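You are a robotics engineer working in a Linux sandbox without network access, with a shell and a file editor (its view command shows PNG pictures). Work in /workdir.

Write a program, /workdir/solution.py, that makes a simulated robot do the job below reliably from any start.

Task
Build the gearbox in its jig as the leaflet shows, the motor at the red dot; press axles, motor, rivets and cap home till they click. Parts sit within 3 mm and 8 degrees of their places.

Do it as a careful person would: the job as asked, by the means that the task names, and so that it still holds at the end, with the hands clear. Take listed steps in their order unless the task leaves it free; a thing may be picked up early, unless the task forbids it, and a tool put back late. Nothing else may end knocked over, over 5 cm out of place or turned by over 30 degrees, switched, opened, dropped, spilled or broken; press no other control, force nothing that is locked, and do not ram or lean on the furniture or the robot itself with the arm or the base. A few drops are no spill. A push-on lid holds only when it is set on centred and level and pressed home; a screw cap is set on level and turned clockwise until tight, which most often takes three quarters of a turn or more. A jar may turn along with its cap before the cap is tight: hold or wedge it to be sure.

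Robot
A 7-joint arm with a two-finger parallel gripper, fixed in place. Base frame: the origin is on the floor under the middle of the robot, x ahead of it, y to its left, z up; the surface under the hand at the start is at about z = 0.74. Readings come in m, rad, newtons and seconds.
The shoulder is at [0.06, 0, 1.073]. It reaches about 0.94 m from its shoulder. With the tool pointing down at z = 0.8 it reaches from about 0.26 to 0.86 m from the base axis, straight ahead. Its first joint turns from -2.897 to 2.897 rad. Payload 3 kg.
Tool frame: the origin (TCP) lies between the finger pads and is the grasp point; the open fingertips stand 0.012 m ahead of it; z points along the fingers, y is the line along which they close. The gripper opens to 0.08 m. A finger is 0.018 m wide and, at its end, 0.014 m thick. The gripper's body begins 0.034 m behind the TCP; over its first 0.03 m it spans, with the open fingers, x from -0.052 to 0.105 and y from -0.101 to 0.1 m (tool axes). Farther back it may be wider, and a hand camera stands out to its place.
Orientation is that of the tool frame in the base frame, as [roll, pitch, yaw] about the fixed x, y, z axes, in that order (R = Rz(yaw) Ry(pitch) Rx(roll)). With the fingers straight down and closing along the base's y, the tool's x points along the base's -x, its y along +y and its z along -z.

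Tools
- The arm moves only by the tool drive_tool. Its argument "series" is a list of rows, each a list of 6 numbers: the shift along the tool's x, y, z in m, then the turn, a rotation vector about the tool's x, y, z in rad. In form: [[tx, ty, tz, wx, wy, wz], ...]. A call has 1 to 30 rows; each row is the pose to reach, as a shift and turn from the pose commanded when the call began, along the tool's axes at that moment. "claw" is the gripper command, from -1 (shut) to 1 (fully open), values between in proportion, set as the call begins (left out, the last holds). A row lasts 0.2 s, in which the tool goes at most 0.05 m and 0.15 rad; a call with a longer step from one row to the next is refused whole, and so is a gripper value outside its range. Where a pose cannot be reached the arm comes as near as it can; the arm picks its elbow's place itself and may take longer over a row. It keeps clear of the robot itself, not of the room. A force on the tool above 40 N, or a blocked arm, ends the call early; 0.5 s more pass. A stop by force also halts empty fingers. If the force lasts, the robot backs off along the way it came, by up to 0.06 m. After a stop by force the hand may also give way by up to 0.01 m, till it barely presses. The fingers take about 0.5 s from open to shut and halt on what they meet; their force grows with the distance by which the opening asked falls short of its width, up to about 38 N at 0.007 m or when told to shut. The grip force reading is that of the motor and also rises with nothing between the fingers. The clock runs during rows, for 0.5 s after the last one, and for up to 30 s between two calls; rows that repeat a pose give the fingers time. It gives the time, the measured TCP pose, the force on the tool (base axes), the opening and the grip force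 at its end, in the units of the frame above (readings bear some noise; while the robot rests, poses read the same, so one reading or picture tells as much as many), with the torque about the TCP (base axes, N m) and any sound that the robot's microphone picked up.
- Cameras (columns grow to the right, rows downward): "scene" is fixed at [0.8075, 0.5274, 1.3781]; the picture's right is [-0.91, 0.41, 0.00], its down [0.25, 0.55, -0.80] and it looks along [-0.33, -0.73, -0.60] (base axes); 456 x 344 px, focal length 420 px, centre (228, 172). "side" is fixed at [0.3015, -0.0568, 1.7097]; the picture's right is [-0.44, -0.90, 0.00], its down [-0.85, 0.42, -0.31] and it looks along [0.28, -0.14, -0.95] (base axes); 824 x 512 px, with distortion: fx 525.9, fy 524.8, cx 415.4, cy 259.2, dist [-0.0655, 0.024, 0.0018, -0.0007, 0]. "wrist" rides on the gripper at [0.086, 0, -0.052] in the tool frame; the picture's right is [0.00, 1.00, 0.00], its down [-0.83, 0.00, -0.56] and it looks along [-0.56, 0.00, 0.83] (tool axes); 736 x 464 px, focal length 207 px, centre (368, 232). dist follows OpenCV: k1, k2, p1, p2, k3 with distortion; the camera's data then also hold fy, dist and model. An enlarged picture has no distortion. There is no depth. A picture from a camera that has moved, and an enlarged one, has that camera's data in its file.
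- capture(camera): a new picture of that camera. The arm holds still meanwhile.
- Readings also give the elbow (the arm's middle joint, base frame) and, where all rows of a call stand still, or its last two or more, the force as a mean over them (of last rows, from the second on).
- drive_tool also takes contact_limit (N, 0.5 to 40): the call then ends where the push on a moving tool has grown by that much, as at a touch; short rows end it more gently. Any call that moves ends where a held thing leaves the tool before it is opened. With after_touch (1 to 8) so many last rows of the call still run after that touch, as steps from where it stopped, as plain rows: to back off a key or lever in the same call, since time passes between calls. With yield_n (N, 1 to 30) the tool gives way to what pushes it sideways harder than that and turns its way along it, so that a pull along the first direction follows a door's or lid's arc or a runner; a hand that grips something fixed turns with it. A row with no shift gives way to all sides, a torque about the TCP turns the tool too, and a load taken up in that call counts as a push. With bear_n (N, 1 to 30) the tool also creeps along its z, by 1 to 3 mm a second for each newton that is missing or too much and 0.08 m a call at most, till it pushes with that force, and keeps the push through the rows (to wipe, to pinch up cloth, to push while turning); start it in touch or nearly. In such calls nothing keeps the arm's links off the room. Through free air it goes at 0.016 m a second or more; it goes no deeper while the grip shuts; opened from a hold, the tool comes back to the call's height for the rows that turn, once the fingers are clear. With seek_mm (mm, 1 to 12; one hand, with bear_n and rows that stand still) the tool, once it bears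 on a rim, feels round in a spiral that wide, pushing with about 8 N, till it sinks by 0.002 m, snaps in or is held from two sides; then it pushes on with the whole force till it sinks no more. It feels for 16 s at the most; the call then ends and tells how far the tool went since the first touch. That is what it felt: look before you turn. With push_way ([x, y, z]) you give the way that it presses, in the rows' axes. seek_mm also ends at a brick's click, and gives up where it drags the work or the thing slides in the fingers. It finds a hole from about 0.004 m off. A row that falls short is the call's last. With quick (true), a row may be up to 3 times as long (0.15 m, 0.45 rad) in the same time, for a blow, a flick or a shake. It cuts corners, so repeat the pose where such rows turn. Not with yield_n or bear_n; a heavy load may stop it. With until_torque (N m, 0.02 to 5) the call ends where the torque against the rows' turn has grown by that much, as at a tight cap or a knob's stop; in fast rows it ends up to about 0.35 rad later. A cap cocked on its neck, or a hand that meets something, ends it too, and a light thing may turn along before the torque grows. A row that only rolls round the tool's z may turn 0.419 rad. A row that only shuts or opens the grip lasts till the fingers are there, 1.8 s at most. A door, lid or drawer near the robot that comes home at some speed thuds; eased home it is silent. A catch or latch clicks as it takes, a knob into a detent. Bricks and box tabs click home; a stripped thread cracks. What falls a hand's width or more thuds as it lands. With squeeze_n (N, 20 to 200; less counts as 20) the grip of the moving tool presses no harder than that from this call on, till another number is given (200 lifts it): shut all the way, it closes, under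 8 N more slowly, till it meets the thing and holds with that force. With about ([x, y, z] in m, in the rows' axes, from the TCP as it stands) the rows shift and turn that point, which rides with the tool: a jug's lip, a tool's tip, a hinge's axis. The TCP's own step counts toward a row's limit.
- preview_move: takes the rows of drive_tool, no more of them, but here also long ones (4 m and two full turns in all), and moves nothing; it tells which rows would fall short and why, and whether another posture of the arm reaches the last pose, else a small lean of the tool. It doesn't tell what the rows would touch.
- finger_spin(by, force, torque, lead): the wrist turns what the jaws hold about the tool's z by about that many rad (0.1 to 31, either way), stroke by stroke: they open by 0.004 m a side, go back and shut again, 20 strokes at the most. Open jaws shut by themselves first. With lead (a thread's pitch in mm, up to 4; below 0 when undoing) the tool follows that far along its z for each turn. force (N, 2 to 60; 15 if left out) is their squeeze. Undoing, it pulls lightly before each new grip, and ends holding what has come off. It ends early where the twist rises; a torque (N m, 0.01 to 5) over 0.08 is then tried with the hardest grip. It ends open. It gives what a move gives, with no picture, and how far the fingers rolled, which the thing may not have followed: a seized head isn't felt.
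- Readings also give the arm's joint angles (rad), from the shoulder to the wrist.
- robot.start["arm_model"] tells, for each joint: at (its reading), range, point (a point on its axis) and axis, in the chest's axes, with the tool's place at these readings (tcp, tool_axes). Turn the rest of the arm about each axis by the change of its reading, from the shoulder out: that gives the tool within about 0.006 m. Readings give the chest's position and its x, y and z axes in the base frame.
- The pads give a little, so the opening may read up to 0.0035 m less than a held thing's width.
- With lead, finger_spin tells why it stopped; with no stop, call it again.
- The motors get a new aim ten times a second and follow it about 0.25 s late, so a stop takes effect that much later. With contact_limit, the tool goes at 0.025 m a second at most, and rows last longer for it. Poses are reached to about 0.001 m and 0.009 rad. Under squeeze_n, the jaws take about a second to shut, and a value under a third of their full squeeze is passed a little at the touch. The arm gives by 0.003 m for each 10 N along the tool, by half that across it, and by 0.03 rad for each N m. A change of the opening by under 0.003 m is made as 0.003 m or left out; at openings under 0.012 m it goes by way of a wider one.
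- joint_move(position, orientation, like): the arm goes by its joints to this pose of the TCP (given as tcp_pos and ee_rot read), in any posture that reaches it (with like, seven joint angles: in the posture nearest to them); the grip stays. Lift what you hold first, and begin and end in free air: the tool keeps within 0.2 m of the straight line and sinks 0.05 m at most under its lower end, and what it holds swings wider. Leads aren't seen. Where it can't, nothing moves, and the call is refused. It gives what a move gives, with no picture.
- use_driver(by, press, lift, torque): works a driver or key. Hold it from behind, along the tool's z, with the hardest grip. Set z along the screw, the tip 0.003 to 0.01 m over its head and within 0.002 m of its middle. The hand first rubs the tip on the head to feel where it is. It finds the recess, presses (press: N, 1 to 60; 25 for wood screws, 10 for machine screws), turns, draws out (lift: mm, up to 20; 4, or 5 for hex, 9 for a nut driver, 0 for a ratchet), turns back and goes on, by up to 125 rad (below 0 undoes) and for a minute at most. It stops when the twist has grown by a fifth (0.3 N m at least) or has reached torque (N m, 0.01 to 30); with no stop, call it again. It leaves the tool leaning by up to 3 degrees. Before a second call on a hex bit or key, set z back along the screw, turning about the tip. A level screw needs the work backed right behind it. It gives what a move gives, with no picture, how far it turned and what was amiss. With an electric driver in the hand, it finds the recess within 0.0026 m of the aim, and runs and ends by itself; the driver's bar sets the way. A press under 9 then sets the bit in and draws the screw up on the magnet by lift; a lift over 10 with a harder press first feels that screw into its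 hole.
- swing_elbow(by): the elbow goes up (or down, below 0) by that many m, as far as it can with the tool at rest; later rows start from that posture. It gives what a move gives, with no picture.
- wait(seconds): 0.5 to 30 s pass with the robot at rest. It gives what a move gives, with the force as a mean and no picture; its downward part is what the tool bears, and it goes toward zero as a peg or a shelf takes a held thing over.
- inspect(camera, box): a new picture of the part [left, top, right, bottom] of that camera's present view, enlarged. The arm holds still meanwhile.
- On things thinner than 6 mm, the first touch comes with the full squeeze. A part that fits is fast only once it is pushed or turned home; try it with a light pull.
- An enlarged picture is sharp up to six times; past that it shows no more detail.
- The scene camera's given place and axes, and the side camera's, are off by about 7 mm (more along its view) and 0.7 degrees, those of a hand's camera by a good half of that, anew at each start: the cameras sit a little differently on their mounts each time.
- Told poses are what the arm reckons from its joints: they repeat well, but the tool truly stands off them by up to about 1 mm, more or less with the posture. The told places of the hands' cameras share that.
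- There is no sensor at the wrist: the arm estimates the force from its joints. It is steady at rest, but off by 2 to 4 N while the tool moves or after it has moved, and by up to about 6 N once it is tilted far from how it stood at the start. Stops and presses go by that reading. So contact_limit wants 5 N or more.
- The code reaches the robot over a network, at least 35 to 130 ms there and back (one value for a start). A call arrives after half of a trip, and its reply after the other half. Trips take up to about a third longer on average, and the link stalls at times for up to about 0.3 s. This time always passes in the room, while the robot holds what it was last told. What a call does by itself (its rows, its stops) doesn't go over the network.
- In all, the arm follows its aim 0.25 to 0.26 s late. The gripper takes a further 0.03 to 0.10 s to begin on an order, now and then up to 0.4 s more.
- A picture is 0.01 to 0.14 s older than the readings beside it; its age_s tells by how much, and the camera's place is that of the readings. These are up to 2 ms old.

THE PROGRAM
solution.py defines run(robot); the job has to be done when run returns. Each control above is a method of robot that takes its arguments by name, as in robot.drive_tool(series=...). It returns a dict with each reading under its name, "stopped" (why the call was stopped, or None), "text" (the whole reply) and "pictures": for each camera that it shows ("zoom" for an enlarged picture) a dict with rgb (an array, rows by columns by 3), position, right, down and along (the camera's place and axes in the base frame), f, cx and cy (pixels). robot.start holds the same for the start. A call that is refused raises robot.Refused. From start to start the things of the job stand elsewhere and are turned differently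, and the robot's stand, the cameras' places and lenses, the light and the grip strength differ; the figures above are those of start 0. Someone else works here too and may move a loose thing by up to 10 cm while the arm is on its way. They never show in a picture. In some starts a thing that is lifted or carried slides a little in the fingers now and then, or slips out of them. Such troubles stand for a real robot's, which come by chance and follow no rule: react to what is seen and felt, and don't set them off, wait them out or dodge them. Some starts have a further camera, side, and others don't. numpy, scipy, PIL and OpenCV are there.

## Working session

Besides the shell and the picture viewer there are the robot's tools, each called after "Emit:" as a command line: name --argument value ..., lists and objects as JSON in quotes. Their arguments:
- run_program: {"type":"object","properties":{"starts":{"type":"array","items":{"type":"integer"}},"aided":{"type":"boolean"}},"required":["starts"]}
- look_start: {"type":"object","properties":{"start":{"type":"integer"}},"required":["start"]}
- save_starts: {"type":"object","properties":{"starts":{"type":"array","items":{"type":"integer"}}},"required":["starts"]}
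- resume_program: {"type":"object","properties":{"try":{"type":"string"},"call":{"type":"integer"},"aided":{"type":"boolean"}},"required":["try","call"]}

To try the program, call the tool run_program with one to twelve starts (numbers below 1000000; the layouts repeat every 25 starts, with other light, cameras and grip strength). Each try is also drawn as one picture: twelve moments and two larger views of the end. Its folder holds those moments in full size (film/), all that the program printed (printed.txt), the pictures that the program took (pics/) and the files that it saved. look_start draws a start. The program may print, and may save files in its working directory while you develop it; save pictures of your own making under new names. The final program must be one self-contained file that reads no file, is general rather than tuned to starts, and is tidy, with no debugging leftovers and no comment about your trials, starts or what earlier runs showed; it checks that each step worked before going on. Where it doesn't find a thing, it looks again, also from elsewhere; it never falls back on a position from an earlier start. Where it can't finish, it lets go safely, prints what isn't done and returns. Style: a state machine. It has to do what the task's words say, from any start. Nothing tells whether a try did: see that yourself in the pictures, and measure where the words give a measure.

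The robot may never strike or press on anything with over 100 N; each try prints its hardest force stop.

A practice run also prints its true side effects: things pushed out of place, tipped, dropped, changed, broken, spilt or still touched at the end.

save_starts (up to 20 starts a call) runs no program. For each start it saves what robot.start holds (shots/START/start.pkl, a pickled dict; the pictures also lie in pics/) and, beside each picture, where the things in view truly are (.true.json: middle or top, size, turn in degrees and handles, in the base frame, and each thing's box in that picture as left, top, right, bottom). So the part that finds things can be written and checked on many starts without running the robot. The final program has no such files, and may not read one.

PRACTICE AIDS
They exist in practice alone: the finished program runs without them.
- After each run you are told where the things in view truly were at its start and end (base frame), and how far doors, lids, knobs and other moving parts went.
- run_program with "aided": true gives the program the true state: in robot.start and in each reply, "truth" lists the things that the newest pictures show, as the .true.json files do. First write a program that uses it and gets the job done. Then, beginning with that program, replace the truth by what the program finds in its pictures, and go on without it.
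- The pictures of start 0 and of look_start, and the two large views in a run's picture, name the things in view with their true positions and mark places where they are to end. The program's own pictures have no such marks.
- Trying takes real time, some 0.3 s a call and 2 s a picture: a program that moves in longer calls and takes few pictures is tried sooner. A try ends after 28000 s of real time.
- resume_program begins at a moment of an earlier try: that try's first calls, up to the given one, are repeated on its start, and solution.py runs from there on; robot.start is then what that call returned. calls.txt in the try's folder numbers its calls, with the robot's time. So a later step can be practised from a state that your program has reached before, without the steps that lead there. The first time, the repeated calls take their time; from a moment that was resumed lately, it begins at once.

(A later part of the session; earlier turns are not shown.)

View /workdir/m.png

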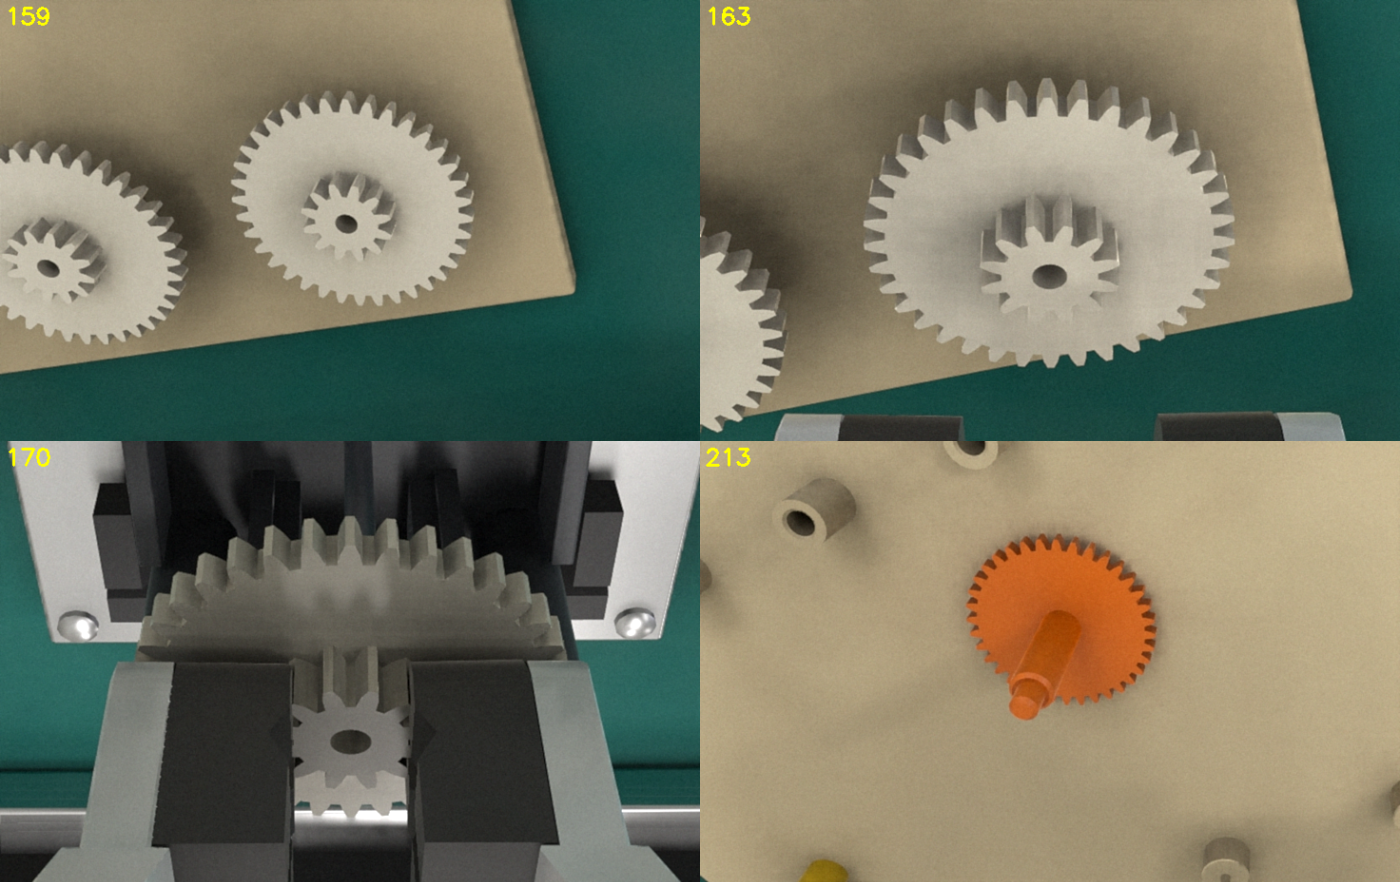

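```bash
cd /workdir; ls; wc -l src/*
```

```text
build.py
dev
m.png
m2.png
mont.py
pics
runs
shots
solution.py
src
start0
summ.py
   96 src/a_head.py
  136 src/b_shape.py
  151 src/c_models.py
  194 src/d_view.py
  192 src/e_arm.py
  240 src/f_plan.py
  103 src/g_eyes.py
  281 src/h_find.py
  204 src/i_bench.py
  414 src/j_job.py
 2011 total
```

```bash
cd /workdir; cat src/j_job.py
```

```text
# ---------------------------------------------------------------- the job

class State(Enum):
    SURVEY = auto()
    SEARCH = auto()
    CHOOSE = auto()
    LOCATE = auto()
    PLAN = auto()
    PICK = auto()
    CARRY = auto()
    INSERT = auto()
    PRESS = auto()
    RELEASE = auto()
    CHECK = auto()
    FINISH = auto()
    DONE = auto()


STATIONS = ((-280, -400), (-280, -250), (-280, -100), (-100, -100), (80, -100), (80, -250), (-100, -250),
            (80, -400), (-100, -400))
# Priors and search widths for a held part: as it was taken, and after it has slid in the fingers.
IN_HAND = (((0.5, 0.5, 0.2, 0.3, 0.3, 0.5), (0.8, 0.5, 0.35, 0.25, 0.15)),
           ((2, 2, 2, 5, 5, 5), (2.5, 1.5, 0.8, 0.5, 0.35, 0.25, 0.15)))
MOST_LOOKS = 24         # for one step of the leaflet
MOST_SEARCHES = 2


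class Job:
    """The state machine. Each state is the method of its name and returns the state that follows."""

    def __init__(self, robot):
        self.robot = robot
        self.arm = Arm(robot)
        self.eyes = Eyes(robot, self.arm)
        self.bench = None
        self.part = None        # the part that is being worked on
        self.aside = False      # whether that part is only in the way
        self.guided = False     # whether it stands in its guide, short of its seat
        self.move = None
        self.held = None        # the part's pose in the tool while it is held
        self.grip = 0.0         # the opening on it
        self.begin_step()

    def run(self):
        state = State.SURVEY
        while state is not State.DONE:
            state = self.enter(state)

    def enter(self, state):
        return getattr(self, state.name.lower())()

    def begin_step(self):
        self.tries = Counter()
        self.doubted = []
        self.looked_from = []
        self.arm.clicked = False

    @property
    def step(self):
        return STEPS[len(self.bench.built)]

    # ------------------------------------------------------------ moving and looking

    def travel(self, T, gap=None):
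        """Goes up, over and down to a pose by the shortest way that has room. Tells whether it arrived."""
        arm, bench = self.arm, self.bench
        relief = bench.overview(self.part if self.held is not None else None)
        load = [BODY, finger_points(0, max(arm.gap, gap or 0) / MM)]
        if self.held is not None:
            load.append(apply(self.held, self.part.kind.shape.corners))
        load = np.vstack(load)

        def routes():
            if min(arm.aim[2, 3], T[2, 3]) > bench.floor + 0.065:
                yield [T]
            for hubs, height in itertools.product(((), (0,), (1,), (0, 1)), (0.09, 0.13, 0.2, 0.28)):
                ends = [moved(P, EZ * max(0.0, bench.floor + height - P[2, 3])) for P in (arm.aim, T)]
                middle = [pose(bench.free_spot() + EZ * height, ends[i][:3, :3]) for i in hubs]
                yield [ends[0], *middle, ends[1], T]

        best = (np.inf,)
        for route in routes():
            poses = np.array(arm.path(route, 0.015))
            tight, wide = relief.room(carried(poses, load))
            risk = 8 * (wide < 8 * MM).sum() + 200 * (tight < 0).sum() + 200 * (arm.joints.solve(poses)[1] < 0.03).sum()
            best = min(best, (risk + len(poses), route), key=lambda entry: entry[0])
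            if risk == 0:
                break
        return not arm.move(*best[1], rest=2, gap=gap)

    def rise(self, height):
        return self.arm.move(moved(self.arm.aim, EZ * height), speed=0.012, rest=1)

    def photo(self, points, margin):
        return self.bench.clutter.mark(self.eyes.look(points, margin))

    def scan(self, board, round_):
        """Pictures of the whole field; each round takes them from other places."""
        dx, dy, yaw = ((0, 0, 0), (-60, 50, 25), (-30, -30, -25))[round_ % 3]
        R = tool_axes(heading(board) + (90 + yaw) * DEG)
        views = []
        for x, y in STATIONS:
            place = at(board, x + dx, y + dy, 200) - R[:, 0] * 0.087
            excess = distance(place[:2], self.arm.joints.shoulder[:2]) - 0.76
            T = pose(place - max(excess, 0.0) * direction(self.arm.joints.bearing(place)), R)
            if self.bench:
                self.travel(T)
            else:
                self.arm.move(T, rest=2)
            views.append(self.eyes.look_down())
        return views

    def take_stock(self, views, levels):
        """Finds the loose parts and the clutter in pictures of the whole field."""
        bench, board = self.bench, self.bench.board.pose
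        wanted = Counter(step.kind for step in STEPS[len(bench.built):])
        bench.loose = [part for part in bench.loose if part.kind is AXLE]
        for kind in filter(wanted.get, (CASE, PLATE)):
            met, T = spot_slab(kind, views, board, bench.things())
            if met > 0.35:
                bench.loose.append(Thing(kind, T))
        if len(bench.fixtures) < 3:
            bench.fixtures += [Thing(REST, flat_pose(*part.pose[:2, 3], bench.floor, heading(part.pose)))
                               for part in bench.loose if part.kind is PLATE]
        for least, kinds in ((80, (OUTPUT, GEAR, ROLLER, MOTOR)), (26, (CAP, *SLEEVES, RIVET, AXLE))):
            bench.clutter = Clutter(views, board, bench.things(), least)
            for view in views:
                bench.clutter.mark(view)
            for kind in kinds:
                missing = wanted[kind] - sum(part.kind is kind for part in bench.loose)
                doubted = [place for other, place in self.doubted if other is kind]
                if missing > 0:
                    bench.loose += find_parts(kind, missing, views, board, bench.things(), levels, doubted)
        bench.clutter = Clutter(views, board, bench.things(), 16)

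    def refit_frame(self, view):
        """Corrects the pose of the case, or before that is built of the jig, from one picture."""
        bench = self.bench
        frame = bench.built[0] if bench.built else bench.jig
        others = [thing.solid for thing in bench.built[1:] + [self.part]]
        T, met = fit_pose([view], frame.kind, frame.pose, (1.5, 1.5, 1.5, 0.2, 0.2, 0.7), (1.5, 1, 0.6, 0.4, 0.25), others)
        if met > 0.35 and bench.built:
            bench.shift_case(T)
        elif met > 0.35:
            frame.pose = T
        return met

    def offset_from_seat(self):
        """The part's distance from its seat sideways and upward (mm), and its turn from it (degrees)."""
        kind, seat = self.part.kind, self.bench.seat(self.step)
        shift = (self.part.middle - at(seat, z=kind.height / 2)) / MM
        turn = min(angle_between(T[:3, 2], self.part.pose[:3, 2]) if kind.round else
                   np.linalg.norm(rotvec(inv(T) @ self.part.pose)) for T in alike_poses(kind, seat, 1))
        return math.hypot(*shift[:2]), shift[2], turn / DEG

    def judge(self):
        """Decides from the part's measured pose what it needs next."""
        self.guided = False
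        if self.aside or self.part.kind is not self.step.kind:
            return State.PLAN
        across, above, turn = self.offset_from_seat()
        if across > 2.5 or turn > 10 or above > self.step.entry - 0.5:
            return State.PLAN
        if above < 1.0 and turn < 5 and (self.arm.clicked or not self.step.clicks or self.tries["press"] >= 2):
            self.part.pose = self.bench.seat(self.step) if self.bench.built else self.part.pose
            self.bench.loose.remove(self.part)
            self.bench.built.append(self.part)
            self.begin_step()
            return State.CHOOSE
        self.guided = self.tries["home"] < 2 * self.tries["seat"] + 1
        return State.PLAN

    def lost(self):
        return self.arm.gap < max(0.7 * MM, self.grip - 3 * MM)

    # ------------------------------------------------------------ the states

    def survey(self):
        """Finds the bench and how the camera sits on the hand, then every part."""
        arm, eyes = self.arm, self.eyes
        views = [View(picture) for picture in self.robot.start["pictures"].values()]
        for turn in (0, -50, 100, -150, 200):
            if turn:
                centre = pose(arm.joints.shoulder)
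                arm.move(centre @ flat_pose(0, 0, 0, turn * DEG) @ inv(centre) @ arm.aim, rest=1)
                views = [View(self.robot.capture(camera=name)["pictures"][name]) for name in ("wrist", "scene")]
            score, rough = max((spot_board([view], flat_pose(0, 0, TABLE, 0), (-1000, 1000), (-1000, 1000), 10, 5)
                                for view in views), key=lambda found: found[0])
            if score > 1.1:
                break
        else:
            return State.FINISH
        views = self.scan(rough, self.tries["survey"])
        fingers = []
        for gap in (0.016, 0.07):
            arm.move(pose(at(rough, -150, -330, 90), arm.aim[:3, :3]), gap=gap, rest=3)
            fingers.append(eyes.look_at_fingers())
        eyes.fit_place(fingers)
        for view in views:
            eyes.correct(view)
        _, rough = spot_board(views, rough, (-260, 260), (-200, 200), 3, 2)
        board = Thing(BOARD, fit_pose(views, BOARD, rough, (5, 5, 3, 0.01, 0.01, 2), (4, 2.5, 1.5))[0])
        met = eyes.fit_turn(views, [board], (2, 1.2, 0.8, 0.5))
        eyes.balance(views, board)
        jig_met, T = spot_slab(JIG, views, board.pose, [board])
        if min(met, jig_met) < 0.45:
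            self.tries["survey"] += 1
            return State.SURVEY if self.tries["survey"] < 3 else State.FINISH
        jig = Thing(JIG, T)
        eyes.fit_place(fingers)
        eyes.fit_turn(views, [board, jig], (1, 0.6, 0.4, 0.3))
        self.bench = Bench(arm.joints, board, jig)
        self.bench.loose = [Thing(AXLE, board.pose @ pose(np.r_[place, HOLDERS[AXLE][1]] * MM)) for place in AXLE_CUPS]
        self.take_stock(views, (5, 11, 17, 25))
        return State.CHOOSE

    def search(self):
        """Looks over the whole field again."""
        self.tries["search"] += 1
        if self.tries["search"] > MOST_SEARCHES:
            return State.FINISH
        self.take_stock(self.scan(self.bench.board.pose, self.tries["search"] - 1), (2, 7, 12, 18, 25, 33, 41, 50))
        return State.CHOOSE

    def choose(self):
        """Takes the next part of the leaflet in turn, after whatever lies on the jig."""
        bench = self.bench
        if len(bench.built) == len(STEPS):
            return State.FINISH
        in_the_way = [] if bench.built else bench.on_jig()
        parts = in_the_way or [part for part in bench.loose if part.kind is self.step.kind]
        if not parts:
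            return State.SEARCH
        self.part = min(parts, key=lambda part: self.tries[part] + distance(part.middle, bench.seat(self.step)[:3, 3]))
        self.aside = bool(in_the_way)
        return State.LOCATE

    def locate(self):
        """Measures the part's pose from two sides."""
        bench, part = self.bench, self.part
        self.tries["look"] += 1
        if self.tries["look"] > MOST_LOOKS:
            return State.FINISH
        views = []
        for T in sorted(bench.look_poses(part, self.eyes, self.looked_from), key=lambda T: distance(T, self.arm.aim)):
            self.travel(T)
            views.append(self.photo(part.middle, 1.3 * part.kind.radius + 0.01))
        score, others = 0.0, bench.things(part)
        if views and part.kind.length:
            solids = [thing.solid for thing in others]
            T, _ = fit_pose(views, part.kind, part.pose, (5, 5, 3, 1, 1, 4), (4, 2.5, 1.5), solids)
            T, score = fit_pose(views, part.kind, T, (2, 2, 2, 3, 3, 2), (1.5, 1, 0.6, 0.4, 0.25), solids)
        elif views:
            score, T = identify(part.kind, part.middle, views, others, bench.floor, part.pose)
        if score < 0.4 or self.tries[part] >= 4:
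            self.looked_from += [view.eye for view in views]
            self.doubted.append((part.kind, part.middle))
            bench.loose.remove(part)
            return State.SEARCH
        part.pose = T
        return self.judge()

    def plan(self):
        """Chooses a grasp and where to bring the part with it."""
        bench, part = self.bench, self.part
        self.move = self.guided and bench.plan_push(part, self.step) or \
            bench.plan(part, None if self.aside else self.step, self.tries)
        if self.move:
            return State.PICK
        self.tries[part] += 1
        near = [other for other in bench.loose if other is not part and self.tries[other] < self.tries[part]
                and distance(other.middle, part.middle) < other.kind.radius + part.kind.radius + 0.03]
        if not near:
            return State.CHOOSE
        self.part, self.aside = min(near, key=lambda other: distance(other.middle, part.middle)), True
        return State.LOCATE

    def pick(self):
        """Checks the part's place from just above it, goes down gently and takes it."""
        arm, part, move = self.arm, self.part, self.move
        kind = part.kind
        clear = max(25 * MM, apply(move.part, kind.shape.corners)[:, 2].max() + 25 * MM - move.tool[2, 3])
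        if not self.travel(moved(move.tool, EZ * clear), (move.width + OPENING) * MM):
            self.tries[part] += 1
            return State.SEARCH
        view = self.photo(apply(move.part, kind.shape.corners), 5 * MM)
        T, met = fit_pose([view], kind, move.part, (0.6, 0.6, 0.15, 0.3, 0.3, 1), (0.8, 0.5, 0.35, 0.25),
                          [thing.solid for thing in self.bench.things(part)])
        if met < 0.3 or distance(T[:3, 3], move.part[:3, 3]) > 2 * MM:
            self.tries[part] += 1
            return State.LOCATE
        tool = T @ inv(move.part) @ move.tool
        arm.move(moved(tool, EZ * (clear - 10 * MM)), speed=0.01)
        if arm.creep(tool, step=2 * MM) and arm.pose[2, 3] - tool[2, 3] > 1.5 * MM:
            self.rise(clear)
            self.tries[part] += 1
            return State.LOCATE
        arm.grip(0.0)
        self.held = moved(inv(tool) @ T, (inv(arm.pose) @ tool)[:3, 3] * (1, 0, 1))
        self.grip = arm.gap
        if self.lost() or not move.rough and abs(arm.gap / MM - move.width + 0.7) > 2.5:
            self.tries[part] += 1
            self.held = None
            arm.grip((move.width + OPENING) * MM)
            self.rise(clear)
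            return State.LOCATE
        self.tries[move.goal.name] += 1
        self.tries["insert"] = 0
        if move.goal.name == "home":
            move.spot = moved(arm.aim @ self.held, EZ * (move.spot[2, 3] - T[2, 3]))
            return State.INSERT
        self.rise(35 * MM)
        return State.CARRY

    def carry(self):
        """Brings the part above its goal and measures both there."""
        arm, bench, part, move = self.arm, self.bench, self.part, self.move
        goal = move.goal
        top = max(goal.seat[2, 3] + goal.entry - move.spot[2, 3], 0.0) if goal.entry else 0.0
        if not self.lost():
            self.travel(moved(move.spot, EZ * (top + 10 * MM)) @ inv(self.held))
        if self.lost():
            self.held = None
            bench.loose.remove(part)
            return State.SEARCH
        part.pose = arm.pose @ self.held
        if not goal.entry:
            return State.INSERT
        before = goal.seat
        if goal.name == "seat":
            frame = bench.built[0] if bench.built else bench.jig
            self.refit_frame(self.photo(apply(frame.pose, frame.kind.shape.corners), 3 * MM))
            goal.seat = bench.seat(self.step)
        view = self.photo(apply(part.pose, part.kind.shape.corners), 6 * MM)
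        kept, slid = (fit_pose([view], part.kind, view.tool @ self.held, *prior) for prior in IN_HAND)
        T, met = slid if slid[1] > kept[1] + 0.08 else kept
        if met > 0.3:
            self.held = inv(view.tool) @ T
        move.spot = goal.seat @ inv(before) @ move.spot
        arm.move(moved(move.spot, EZ * (top + 3 * MM)) @ inv(self.held), speed=0.004, rest=1)
        return State.INSERT

    def insert(self):
        """Lowers the part gently into its goal, feeling for the hole where it meets a rim."""
        arm, move, goal = self.arm, self.move, self.move.goal
        tool = move.spot @ inv(self.held)
        lift = move.spot[2, 3] - goal.seat[2, 3]
        clicks = goal.name in ("seat", "home") and self.step.clicks
        arm.clicked = False
        for width in (2, 3, 4):
            touched = arm.creep(tool, 7, 1.2 * MM)
            short = arm.pose[2, 3] - tool[2, 3]
            if not touched or not goal.entry or short < 1.0 * MM or clicks and short + lift < goal.entry - 3 * MM:
                upright = tilt_of(tool @ UPSIDE_DOWN) < 15 * DEG and lift < 0.5 * MM
                return State.PRESS if clicks and (upright or goal.name == "home") else State.RELEASE
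            if arm.press(9, min(short, 2.5 * MM)) < min(short - MM, 1.5 * MM) and arm.seek(width) < 1.5 * MM:
                break
            tool = moved(arm.aim, EZ * min(tool[2, 3] - arm.aim[2, 3], 0.0))
        self.tries["insert"] += 1
        if self.tries["insert"] >= 3 or goal.name == "home":
            return State.RELEASE
        self.rise(10 * MM)
        return State.CARRY

    def press(self):
        """Presses the held part home till it clicks."""
        self.tries["press"] += 1
        self.arm.press(32, self.arm.pose[2, 3] - (self.move.spot @ inv(self.held))[2, 3] + 3 * MM)
        return State.RELEASE

    def release(self):
        """Opens a little and backs off upward."""
        arm, part, goal = self.arm, self.part, self.move.goal
        part.pose = arm.pose @ self.held
        arm.grip(self.move.width * MM + (OPENING - 2) * MM)
        self.held = None
        self.rise(max(25 * MM, apply(part.pose, part.kind.shape.corners)[:, 2].max() + 25 * MM - arm.aim[2, 3]))
        if goal.name in ("seat", "home"):
            return State.CHECK
        if goal.entry:
            part.pose = moved(part.pose, goal.seat[:3, 3] - self.move.spot[:3, 3])
        return State.CHOOSE if self.aside else State.LOCATE

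    def check(self):
        """Looks whether the part sits where the leaflet shows it."""
        bench, part = self.bench, self.part
        kind, seat = part.kind, bench.seat(self.step)
        view = self.photo(apply(seat, kind.shape.corners), 8 * MM)
        solids = [thing.solid for thing in bench.things(part)]
        spread = (0.6, 0.6, 1, 0.5, 0.5, 0.5) if kind.length else (0.15, 0.15, 2, 1, 1, 1)
        above = np.clip(self.offset_from_seat()[1], 0, self.step.entry) * MM
        T, met = max((fit_pose([view], kind, moved(seat, EZ * lift), spread, (1, 0.6, 0.4, 0.25), solids)
                      for lift in {0.0, above}), key=lambda fit: fit[1])
        if met < 0.4:
            return State.LOCATE
        part.pose = T
        return self.judge()

    def finish(self):
        """Takes the hand clear and tells what is not done."""
        done = len(self.bench.built) if self.bench else 0
        if self.bench:
            self.travel(pose(self.bench.free_spot() + 0.22 * EZ, tool_axes(yaw_and_lean(self.arm.aim)[0])))
        if done < len(STEPS):
            print("Not built in:", ", ".join(step.kind.name for step in STEPS[done:]))
        else:
            print("The gearbox is built.")
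        return State.DONE


def run(robot):
    Job(robot).run()
```

```bash
cd /workdir; cat src/i_bench.py
```

```text
# ---------------------------------------------------------------- the leaflet's steps and the bench

@dataclass(eq=False)
class Step:
    kind: Kind
    seat: tuple             # in mm from the middle of the case's underside
    entry: float            # the part is guided over so many mm above its seat
    lifts: tuple = (0,)     # the heights above its seat at which it may be let go
    clicks: bool = False


AXLE_TOP = 37
STEPS = [
    Step(CASE, (0, 0, 0), 6),
    *(Step(AXLE, (x, 0, 4), top - 4, clicks=True) for x, top in zip(AXLE_X, BOSS_TOPS)),
    *(Step(kind, (x, 0, top), AXLE_TOP - top, (0, 3, 6)) for kind, x, top in zip([GEAR] * 3 + [OUTPUT], AXLE_X, BOSS_TOPS)),
    Step(MOTOR, (MOTOR_X, 0, 8), 10, (0, 2, 4, 6), clicks=True),
    *(Step(kind, (x, 0, top + 7.5), AXLE_TOP - top - 7.5, (0, 3)) for kind, x, top in zip(SLEEVES, AXLE_X, BOSS_TOPS)),
    Step(PLATE, (0, 0, 34), 21),
    *(Step(RIVET, (x, y, 28), 9, (0, 2, 4), clicks=True) for x, y in POSTS),
    Step(ROLLER, (AXLE_X[3], 0, 37), 18, (0, 3, 6)),
    Step(CAP, (AXLE_X[3], 0, 49), 6, (0, 2), clicks=True)]

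# What holds a part upright on the board: the places, the height of the part's underside, the guided depth.
HOLDERS = {AXLE: (AXLE_CUPS, 6, 11), RIVET: (RIVET_CUPS, 9, 9), MOTOR: ([MOTOR_RING], 10, 7)}
UPSIDE_DOWN = pose(R=DOWN)


@dataclass(eq=False)
class Goal:
    """A place to bring a part to, with all the poses in which it may be let go there."""
    name: str
    seat: np.ndarray
    entry: float
    poses: np.ndarray
    costs: np.ndarray


def alike_poses(kind, T, count=24):
    """The poses that a part cannot be told apart in."""
    turns = list(spins(np.zeros(3), count if kind.round else 2 if kind is MOTOR else 1))
    flips = [np.eye(4), pose(EZ * kind.height * MM, rot(EX * math.pi))][:1 + kind.flips]
    return [T @ turn @ flip for flip in flips for turn in turns]


def guided_goal(name, kind, seat, entry, lifts, cost):
    rows = [(moved(T, EZ * lift * MM), cost + 0.2 * lift) for lift in lifts for T in alike_poses(kind, seat)]
    return Goal(name, seat, entry * MM, *map(np.array, zip(*rows)))


class Bench:
    """What is known of where everything is."""

    def __init__(self, joints, board, jig):
        self.joints, self.board, self.jig = joints, board, jig
        self.fixtures = [board, jig]
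        self.loose = []
        self.built = []
        self.clutter = None

    @property
    def floor(self):
        return self.board.pose[2, 3]

    def things(self, but=None):
        return [thing for thing in self.fixtures + self.built + self.loose if thing is not but]

    def seat(self, step):
        return self.jig.pose @ pose(np.add(step.seat, (0, 0, JIG_TOP)) * MM)

    def register(self, views, part):
        """What must be added to told poses near the jig, in the posture of these views, to make them true."""
        gearbox = Shape()
        for step in STEPS[:len(self.built)]:
            gearbox.include(step.kind.shape, step.seat, rims=not step.kind.shelf)
        centre = self.seat(STEPS[0])
        whole = Shape().include(gearbox, (0, 0, 0)).include(JIG.shape, (0, 0, -JIG_TOP))

        def error(x):
            return centre @ flat_pose(*x) @ inv(centre)

        x = np.zeros(4)
        for shape, spread, widths in ((whole, (1.5, 1.5, 0.5, 0.3), (2, 1.3, 0.8, 0.5)),
                                      (gearbox if self.built else whole, (0.4, 0.4, 0.1, 0.3), (0.5, 0.35, 0.25))):
            x, met = fit_edges(lambda x: [(v, shape, centre, [part.solid], error(x) @ v.pose) for v in views],
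                               x, np.array(spread) * (MM, MM, MM, DEG), widths)
        return error(x), met

    def on_jig(self):
        return [part for part in self.loose if not part.kind.length and
                (np.abs(apply(inv(self.jig.pose), part.middle)[:2]) < np.array([76, 42]) * MM + part.kind.radius / 2).all()]

    def relief(self, things, centre, half, cell, margins):
        origin = centre[:2] - half * MM
        points = grid(flat_pose(*origin, 0, 0), (0, 2 * half), (0, 2 * half), cell)
        heights = np.zeros(points.shape[:2], np.float32)
        for block in sorted((block for thing in things for block in thing.blocks), key=lambda b: b[:, 2].max()):
            fill_hull(heights, (block[:, :2] - origin) / (cell * MM), float(block[:, 2].max()))
        return Relief(np.maximum(heights, self.clutter.at(points) + np.float32(self.floor)), origin, cell * MM, margins)

    def overview(self, but=None):
        return self.relief(self.things(but), at(self.board.pose, -100, -130), 640, 4, (6, 14))

    def site(self, centre, part, lying_there=True):
        near = self.relief(self.things(part), centre, 50 + part.kind.radius / MM, 0.5, (0.6, 1.5, 3))
        return Site(self.joints, near, self.overview(None if lying_there else part))

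    def free_spot(self, part=None):
        """An open place on the mat that the arm reaches with ease, away from where a part lies now."""
        relief = self.overview()
        heights = relief.maps[0]
        room = cv2.distanceTransform(np.uint8(heights < self.floor + MM), cv2.DIST_L2, 5) * relief.cell
        points = np.dstack([*np.meshgrid(*[o + np.arange(len(heights)) * relief.cell for o in relief.origin]), 0 * heights + self.floor])
        reach = np.linalg.norm((points - self.joints.shoulder)[..., :2], axis=2)
        wanted = 0.085 + (part.kind.radius if part else 0) / 2
        score = np.minimum(room, wanted) - np.maximum(np.abs(reach - 0.52) - 0.06, 0)
        score -= 0.03 * np.linalg.norm(points - self.jig.pose[:3, 3], axis=2)
        return points[np.unravel_index(score.argmax(), score.shape)]

    def open_goal(self, name, part, turns, costs, lifts=(0.5,)):
        """Poses on a free spot, for some turns of the part."""
        spot, rows = self.free_spot(part), []
        for (R, cost), lift in itertools.product(zip(turns, costs), lifts):
            T = about_middle(part.kind, spot, R)
            rise = self.floor + lift * MM - apply(T, part.kind.shape.corners)[:, 2].min()
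            rows.append((moved(T, EZ * rise), cost + 0.15 * lift))
        return Goal(name, pose(spot), 0.0, *map(np.array, zip(*rows)))

    def goals(self, part, step, used):
        """Where a part may go next, best first: its seat, or a place from which that is easier to reach."""
        kind, tilt = part.kind, tilt_of(part.pose)
        lying = 40 * DEG < tilt < 140 * DEG
        turns = [rot(EZ * angle * DEG) for angle in range(0, 360, 15)]
        if step:
            yield guided_goal("seat", kind, self.seat(step), step.entry, step.lifts, 0.0)
        if kind in HOLDERS:
            places, height, entry = HOLDERS[kind]
            seats = [self.board.pose @ pose(np.r_[place, height] * MM) for place in places]
            seats = [T for T in seats if all(distance(other.middle[:2], T[:2, 3]) > 0.012 + other.kind.radius / 2
                                             for other in self.loose if not other.kind.length)]
            for T in sorted(seats, key=lambda T: distance(T[:3, 3], self.jig.pose[:3, 3]))[:2]:
                goal = guided_goal("holder", kind, T, entry, (0, 2, 4), 3.0 + 3 * used["holder"])
                if kind is MOTOR:
                    goal = guided_goal("holder", replace(kind, name="any way round"), T, entry, (0, 2), goal.costs.min())
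                yield goal
        else:
            upright = [T[:3, :3] for T in alike_poses(kind, np.eye(4))] if kind.round else turns
            yield self.open_goal("upright", part, upright, [3.0 + 3 * used["upright"]] * len(upright), (0.5, 3))
        if not kind.length and (lying or tilt > 140 * DEG or kind is MOTOR):
            outward = direction(self.joints.bearing(self.free_spot(part)))
            flat = [turn @ rot(EY * math.pi / 2) @ rot(EZ * roll) for turn in turns for roll in (0, math.pi)]
            costs = [5.0 + 3 * used["lying"] + 3 * abs(R[:, 2] @ outward) for R in flat]
            yield self.open_goal("lying", part, flat, costs, (0.5, 4, 8))

    def plan(self, part, step, used):
        """The next move for a part, or None where the hand has no room to take it."""
        site = self.site(part.middle, part)
        ways, best = [grasps for grasps in ways_to_take(part.kind, part.pose, site) if grasps], None
        for goal in self.goals(part, step, used) if ways else ():
            if not best or goal.costs.min() + min(grasps[0].cost for grasps in ways) < best.cost:
                best = cheapest_move(ways, goal, self.site(goal.seat[:3, 3], part, False), best)
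        if not best or best.cost > 12:
            ways += rough_ways(part.kind, part.pose, site)
            turns = [rot(EZ * angle * DEG) @ part.pose[:3, :3] for angle in range(0, 360, 15)]
            goal = self.open_goal("aside", part, turns, [9.0 + 3 * used["aside"]] * len(turns), (1.5,))
            best = cheapest_move(ways, goal, self.site(goal.seat[:3, 3], part, False), best)
        return best

    def plan_push(self, part, step):
        """An upright grasp with which to bring home a part that is in its guide already."""
        seat = self.seat(step)
        up = EZ * max(part.middle[2] - at(seat, z=part.kind.height / 2)[2], 0.0)
        home = moved(part.pose, -up)
        grasps = [grasp for way in ways_to_take(part.kind, home, self.site(part.middle, part)) for grasp in way]
        best = min(grasps, key=lambda grasp: grasp.cost + 4 * tilt_of(grasp.tool @ UPSIDE_DOWN), default=None)
        return best and replace(best, tool=moved(best.tool, up), part=moved(best.part, up), spot=best.part,
                                goal=Goal("home", best.part, step.entry * MM, None, None))

    def look_poses(self, part, eyes, avoid):
        """Two poses of the tool, turned alike, from which the camera sees a part well."""
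        centre, scale = part.middle, 1.6 if part.kind.length else 1.0
        bearing = self.joints.bearing(centre)
        pairs, costs = [], []
        for yaw, lean, (x, z, cost) in itertools.product(np.arange(12) * 30 * DEG + bearing, (0, 15, 30), LOOKS):
            R = tool_axes(yaw, direction(bearing - math.pi / 2) * lean * DEG)
            pairs.append([pose(centre - R @ (x, 45 * side, z) * MM * scale, R) for side in SIDES])
            costs.append(cost + sum(max(0.0, 1.2 - distance(eyes.camera(pairs[-1][0])[:3, 3], old) / 0.1) for old in avoid))
        pairs = np.array(pairs)
        costs = costs + Site(self.joints, None, self.overview()).rate(pairs, finger_points(0, 80), aloft=True).mean(1)
        points = apply(part.pose, part.kind.shape.corners[::3]) * 0.8 + centre * 0.2
        others = [thing for thing in self.things(part) if distance(thing.middle, centre) < thing.kind.radius + 0.05]
        best = np.argsort(costs)[:40]
        for i in best:
            for T in pairs[i]:
                eye = eyes.camera(T)[:3, 3]
                costs[i] += 2 * np.mean(sum(thing.hides(points, eye) for thing in others) > 0)
        i = min(best, key=lambda i: costs[i])
        return list(pairs[i]) if np.isfinite(costs[i]) else []


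# Where a part may lie in the tool's x and z (mm) to be looked at, and what each choice costs.
LOOKS = ((45, 75, 0.1), (10, 80, 0.0), (-35, 85, 0.6), (-80, 110, 1.5))
```

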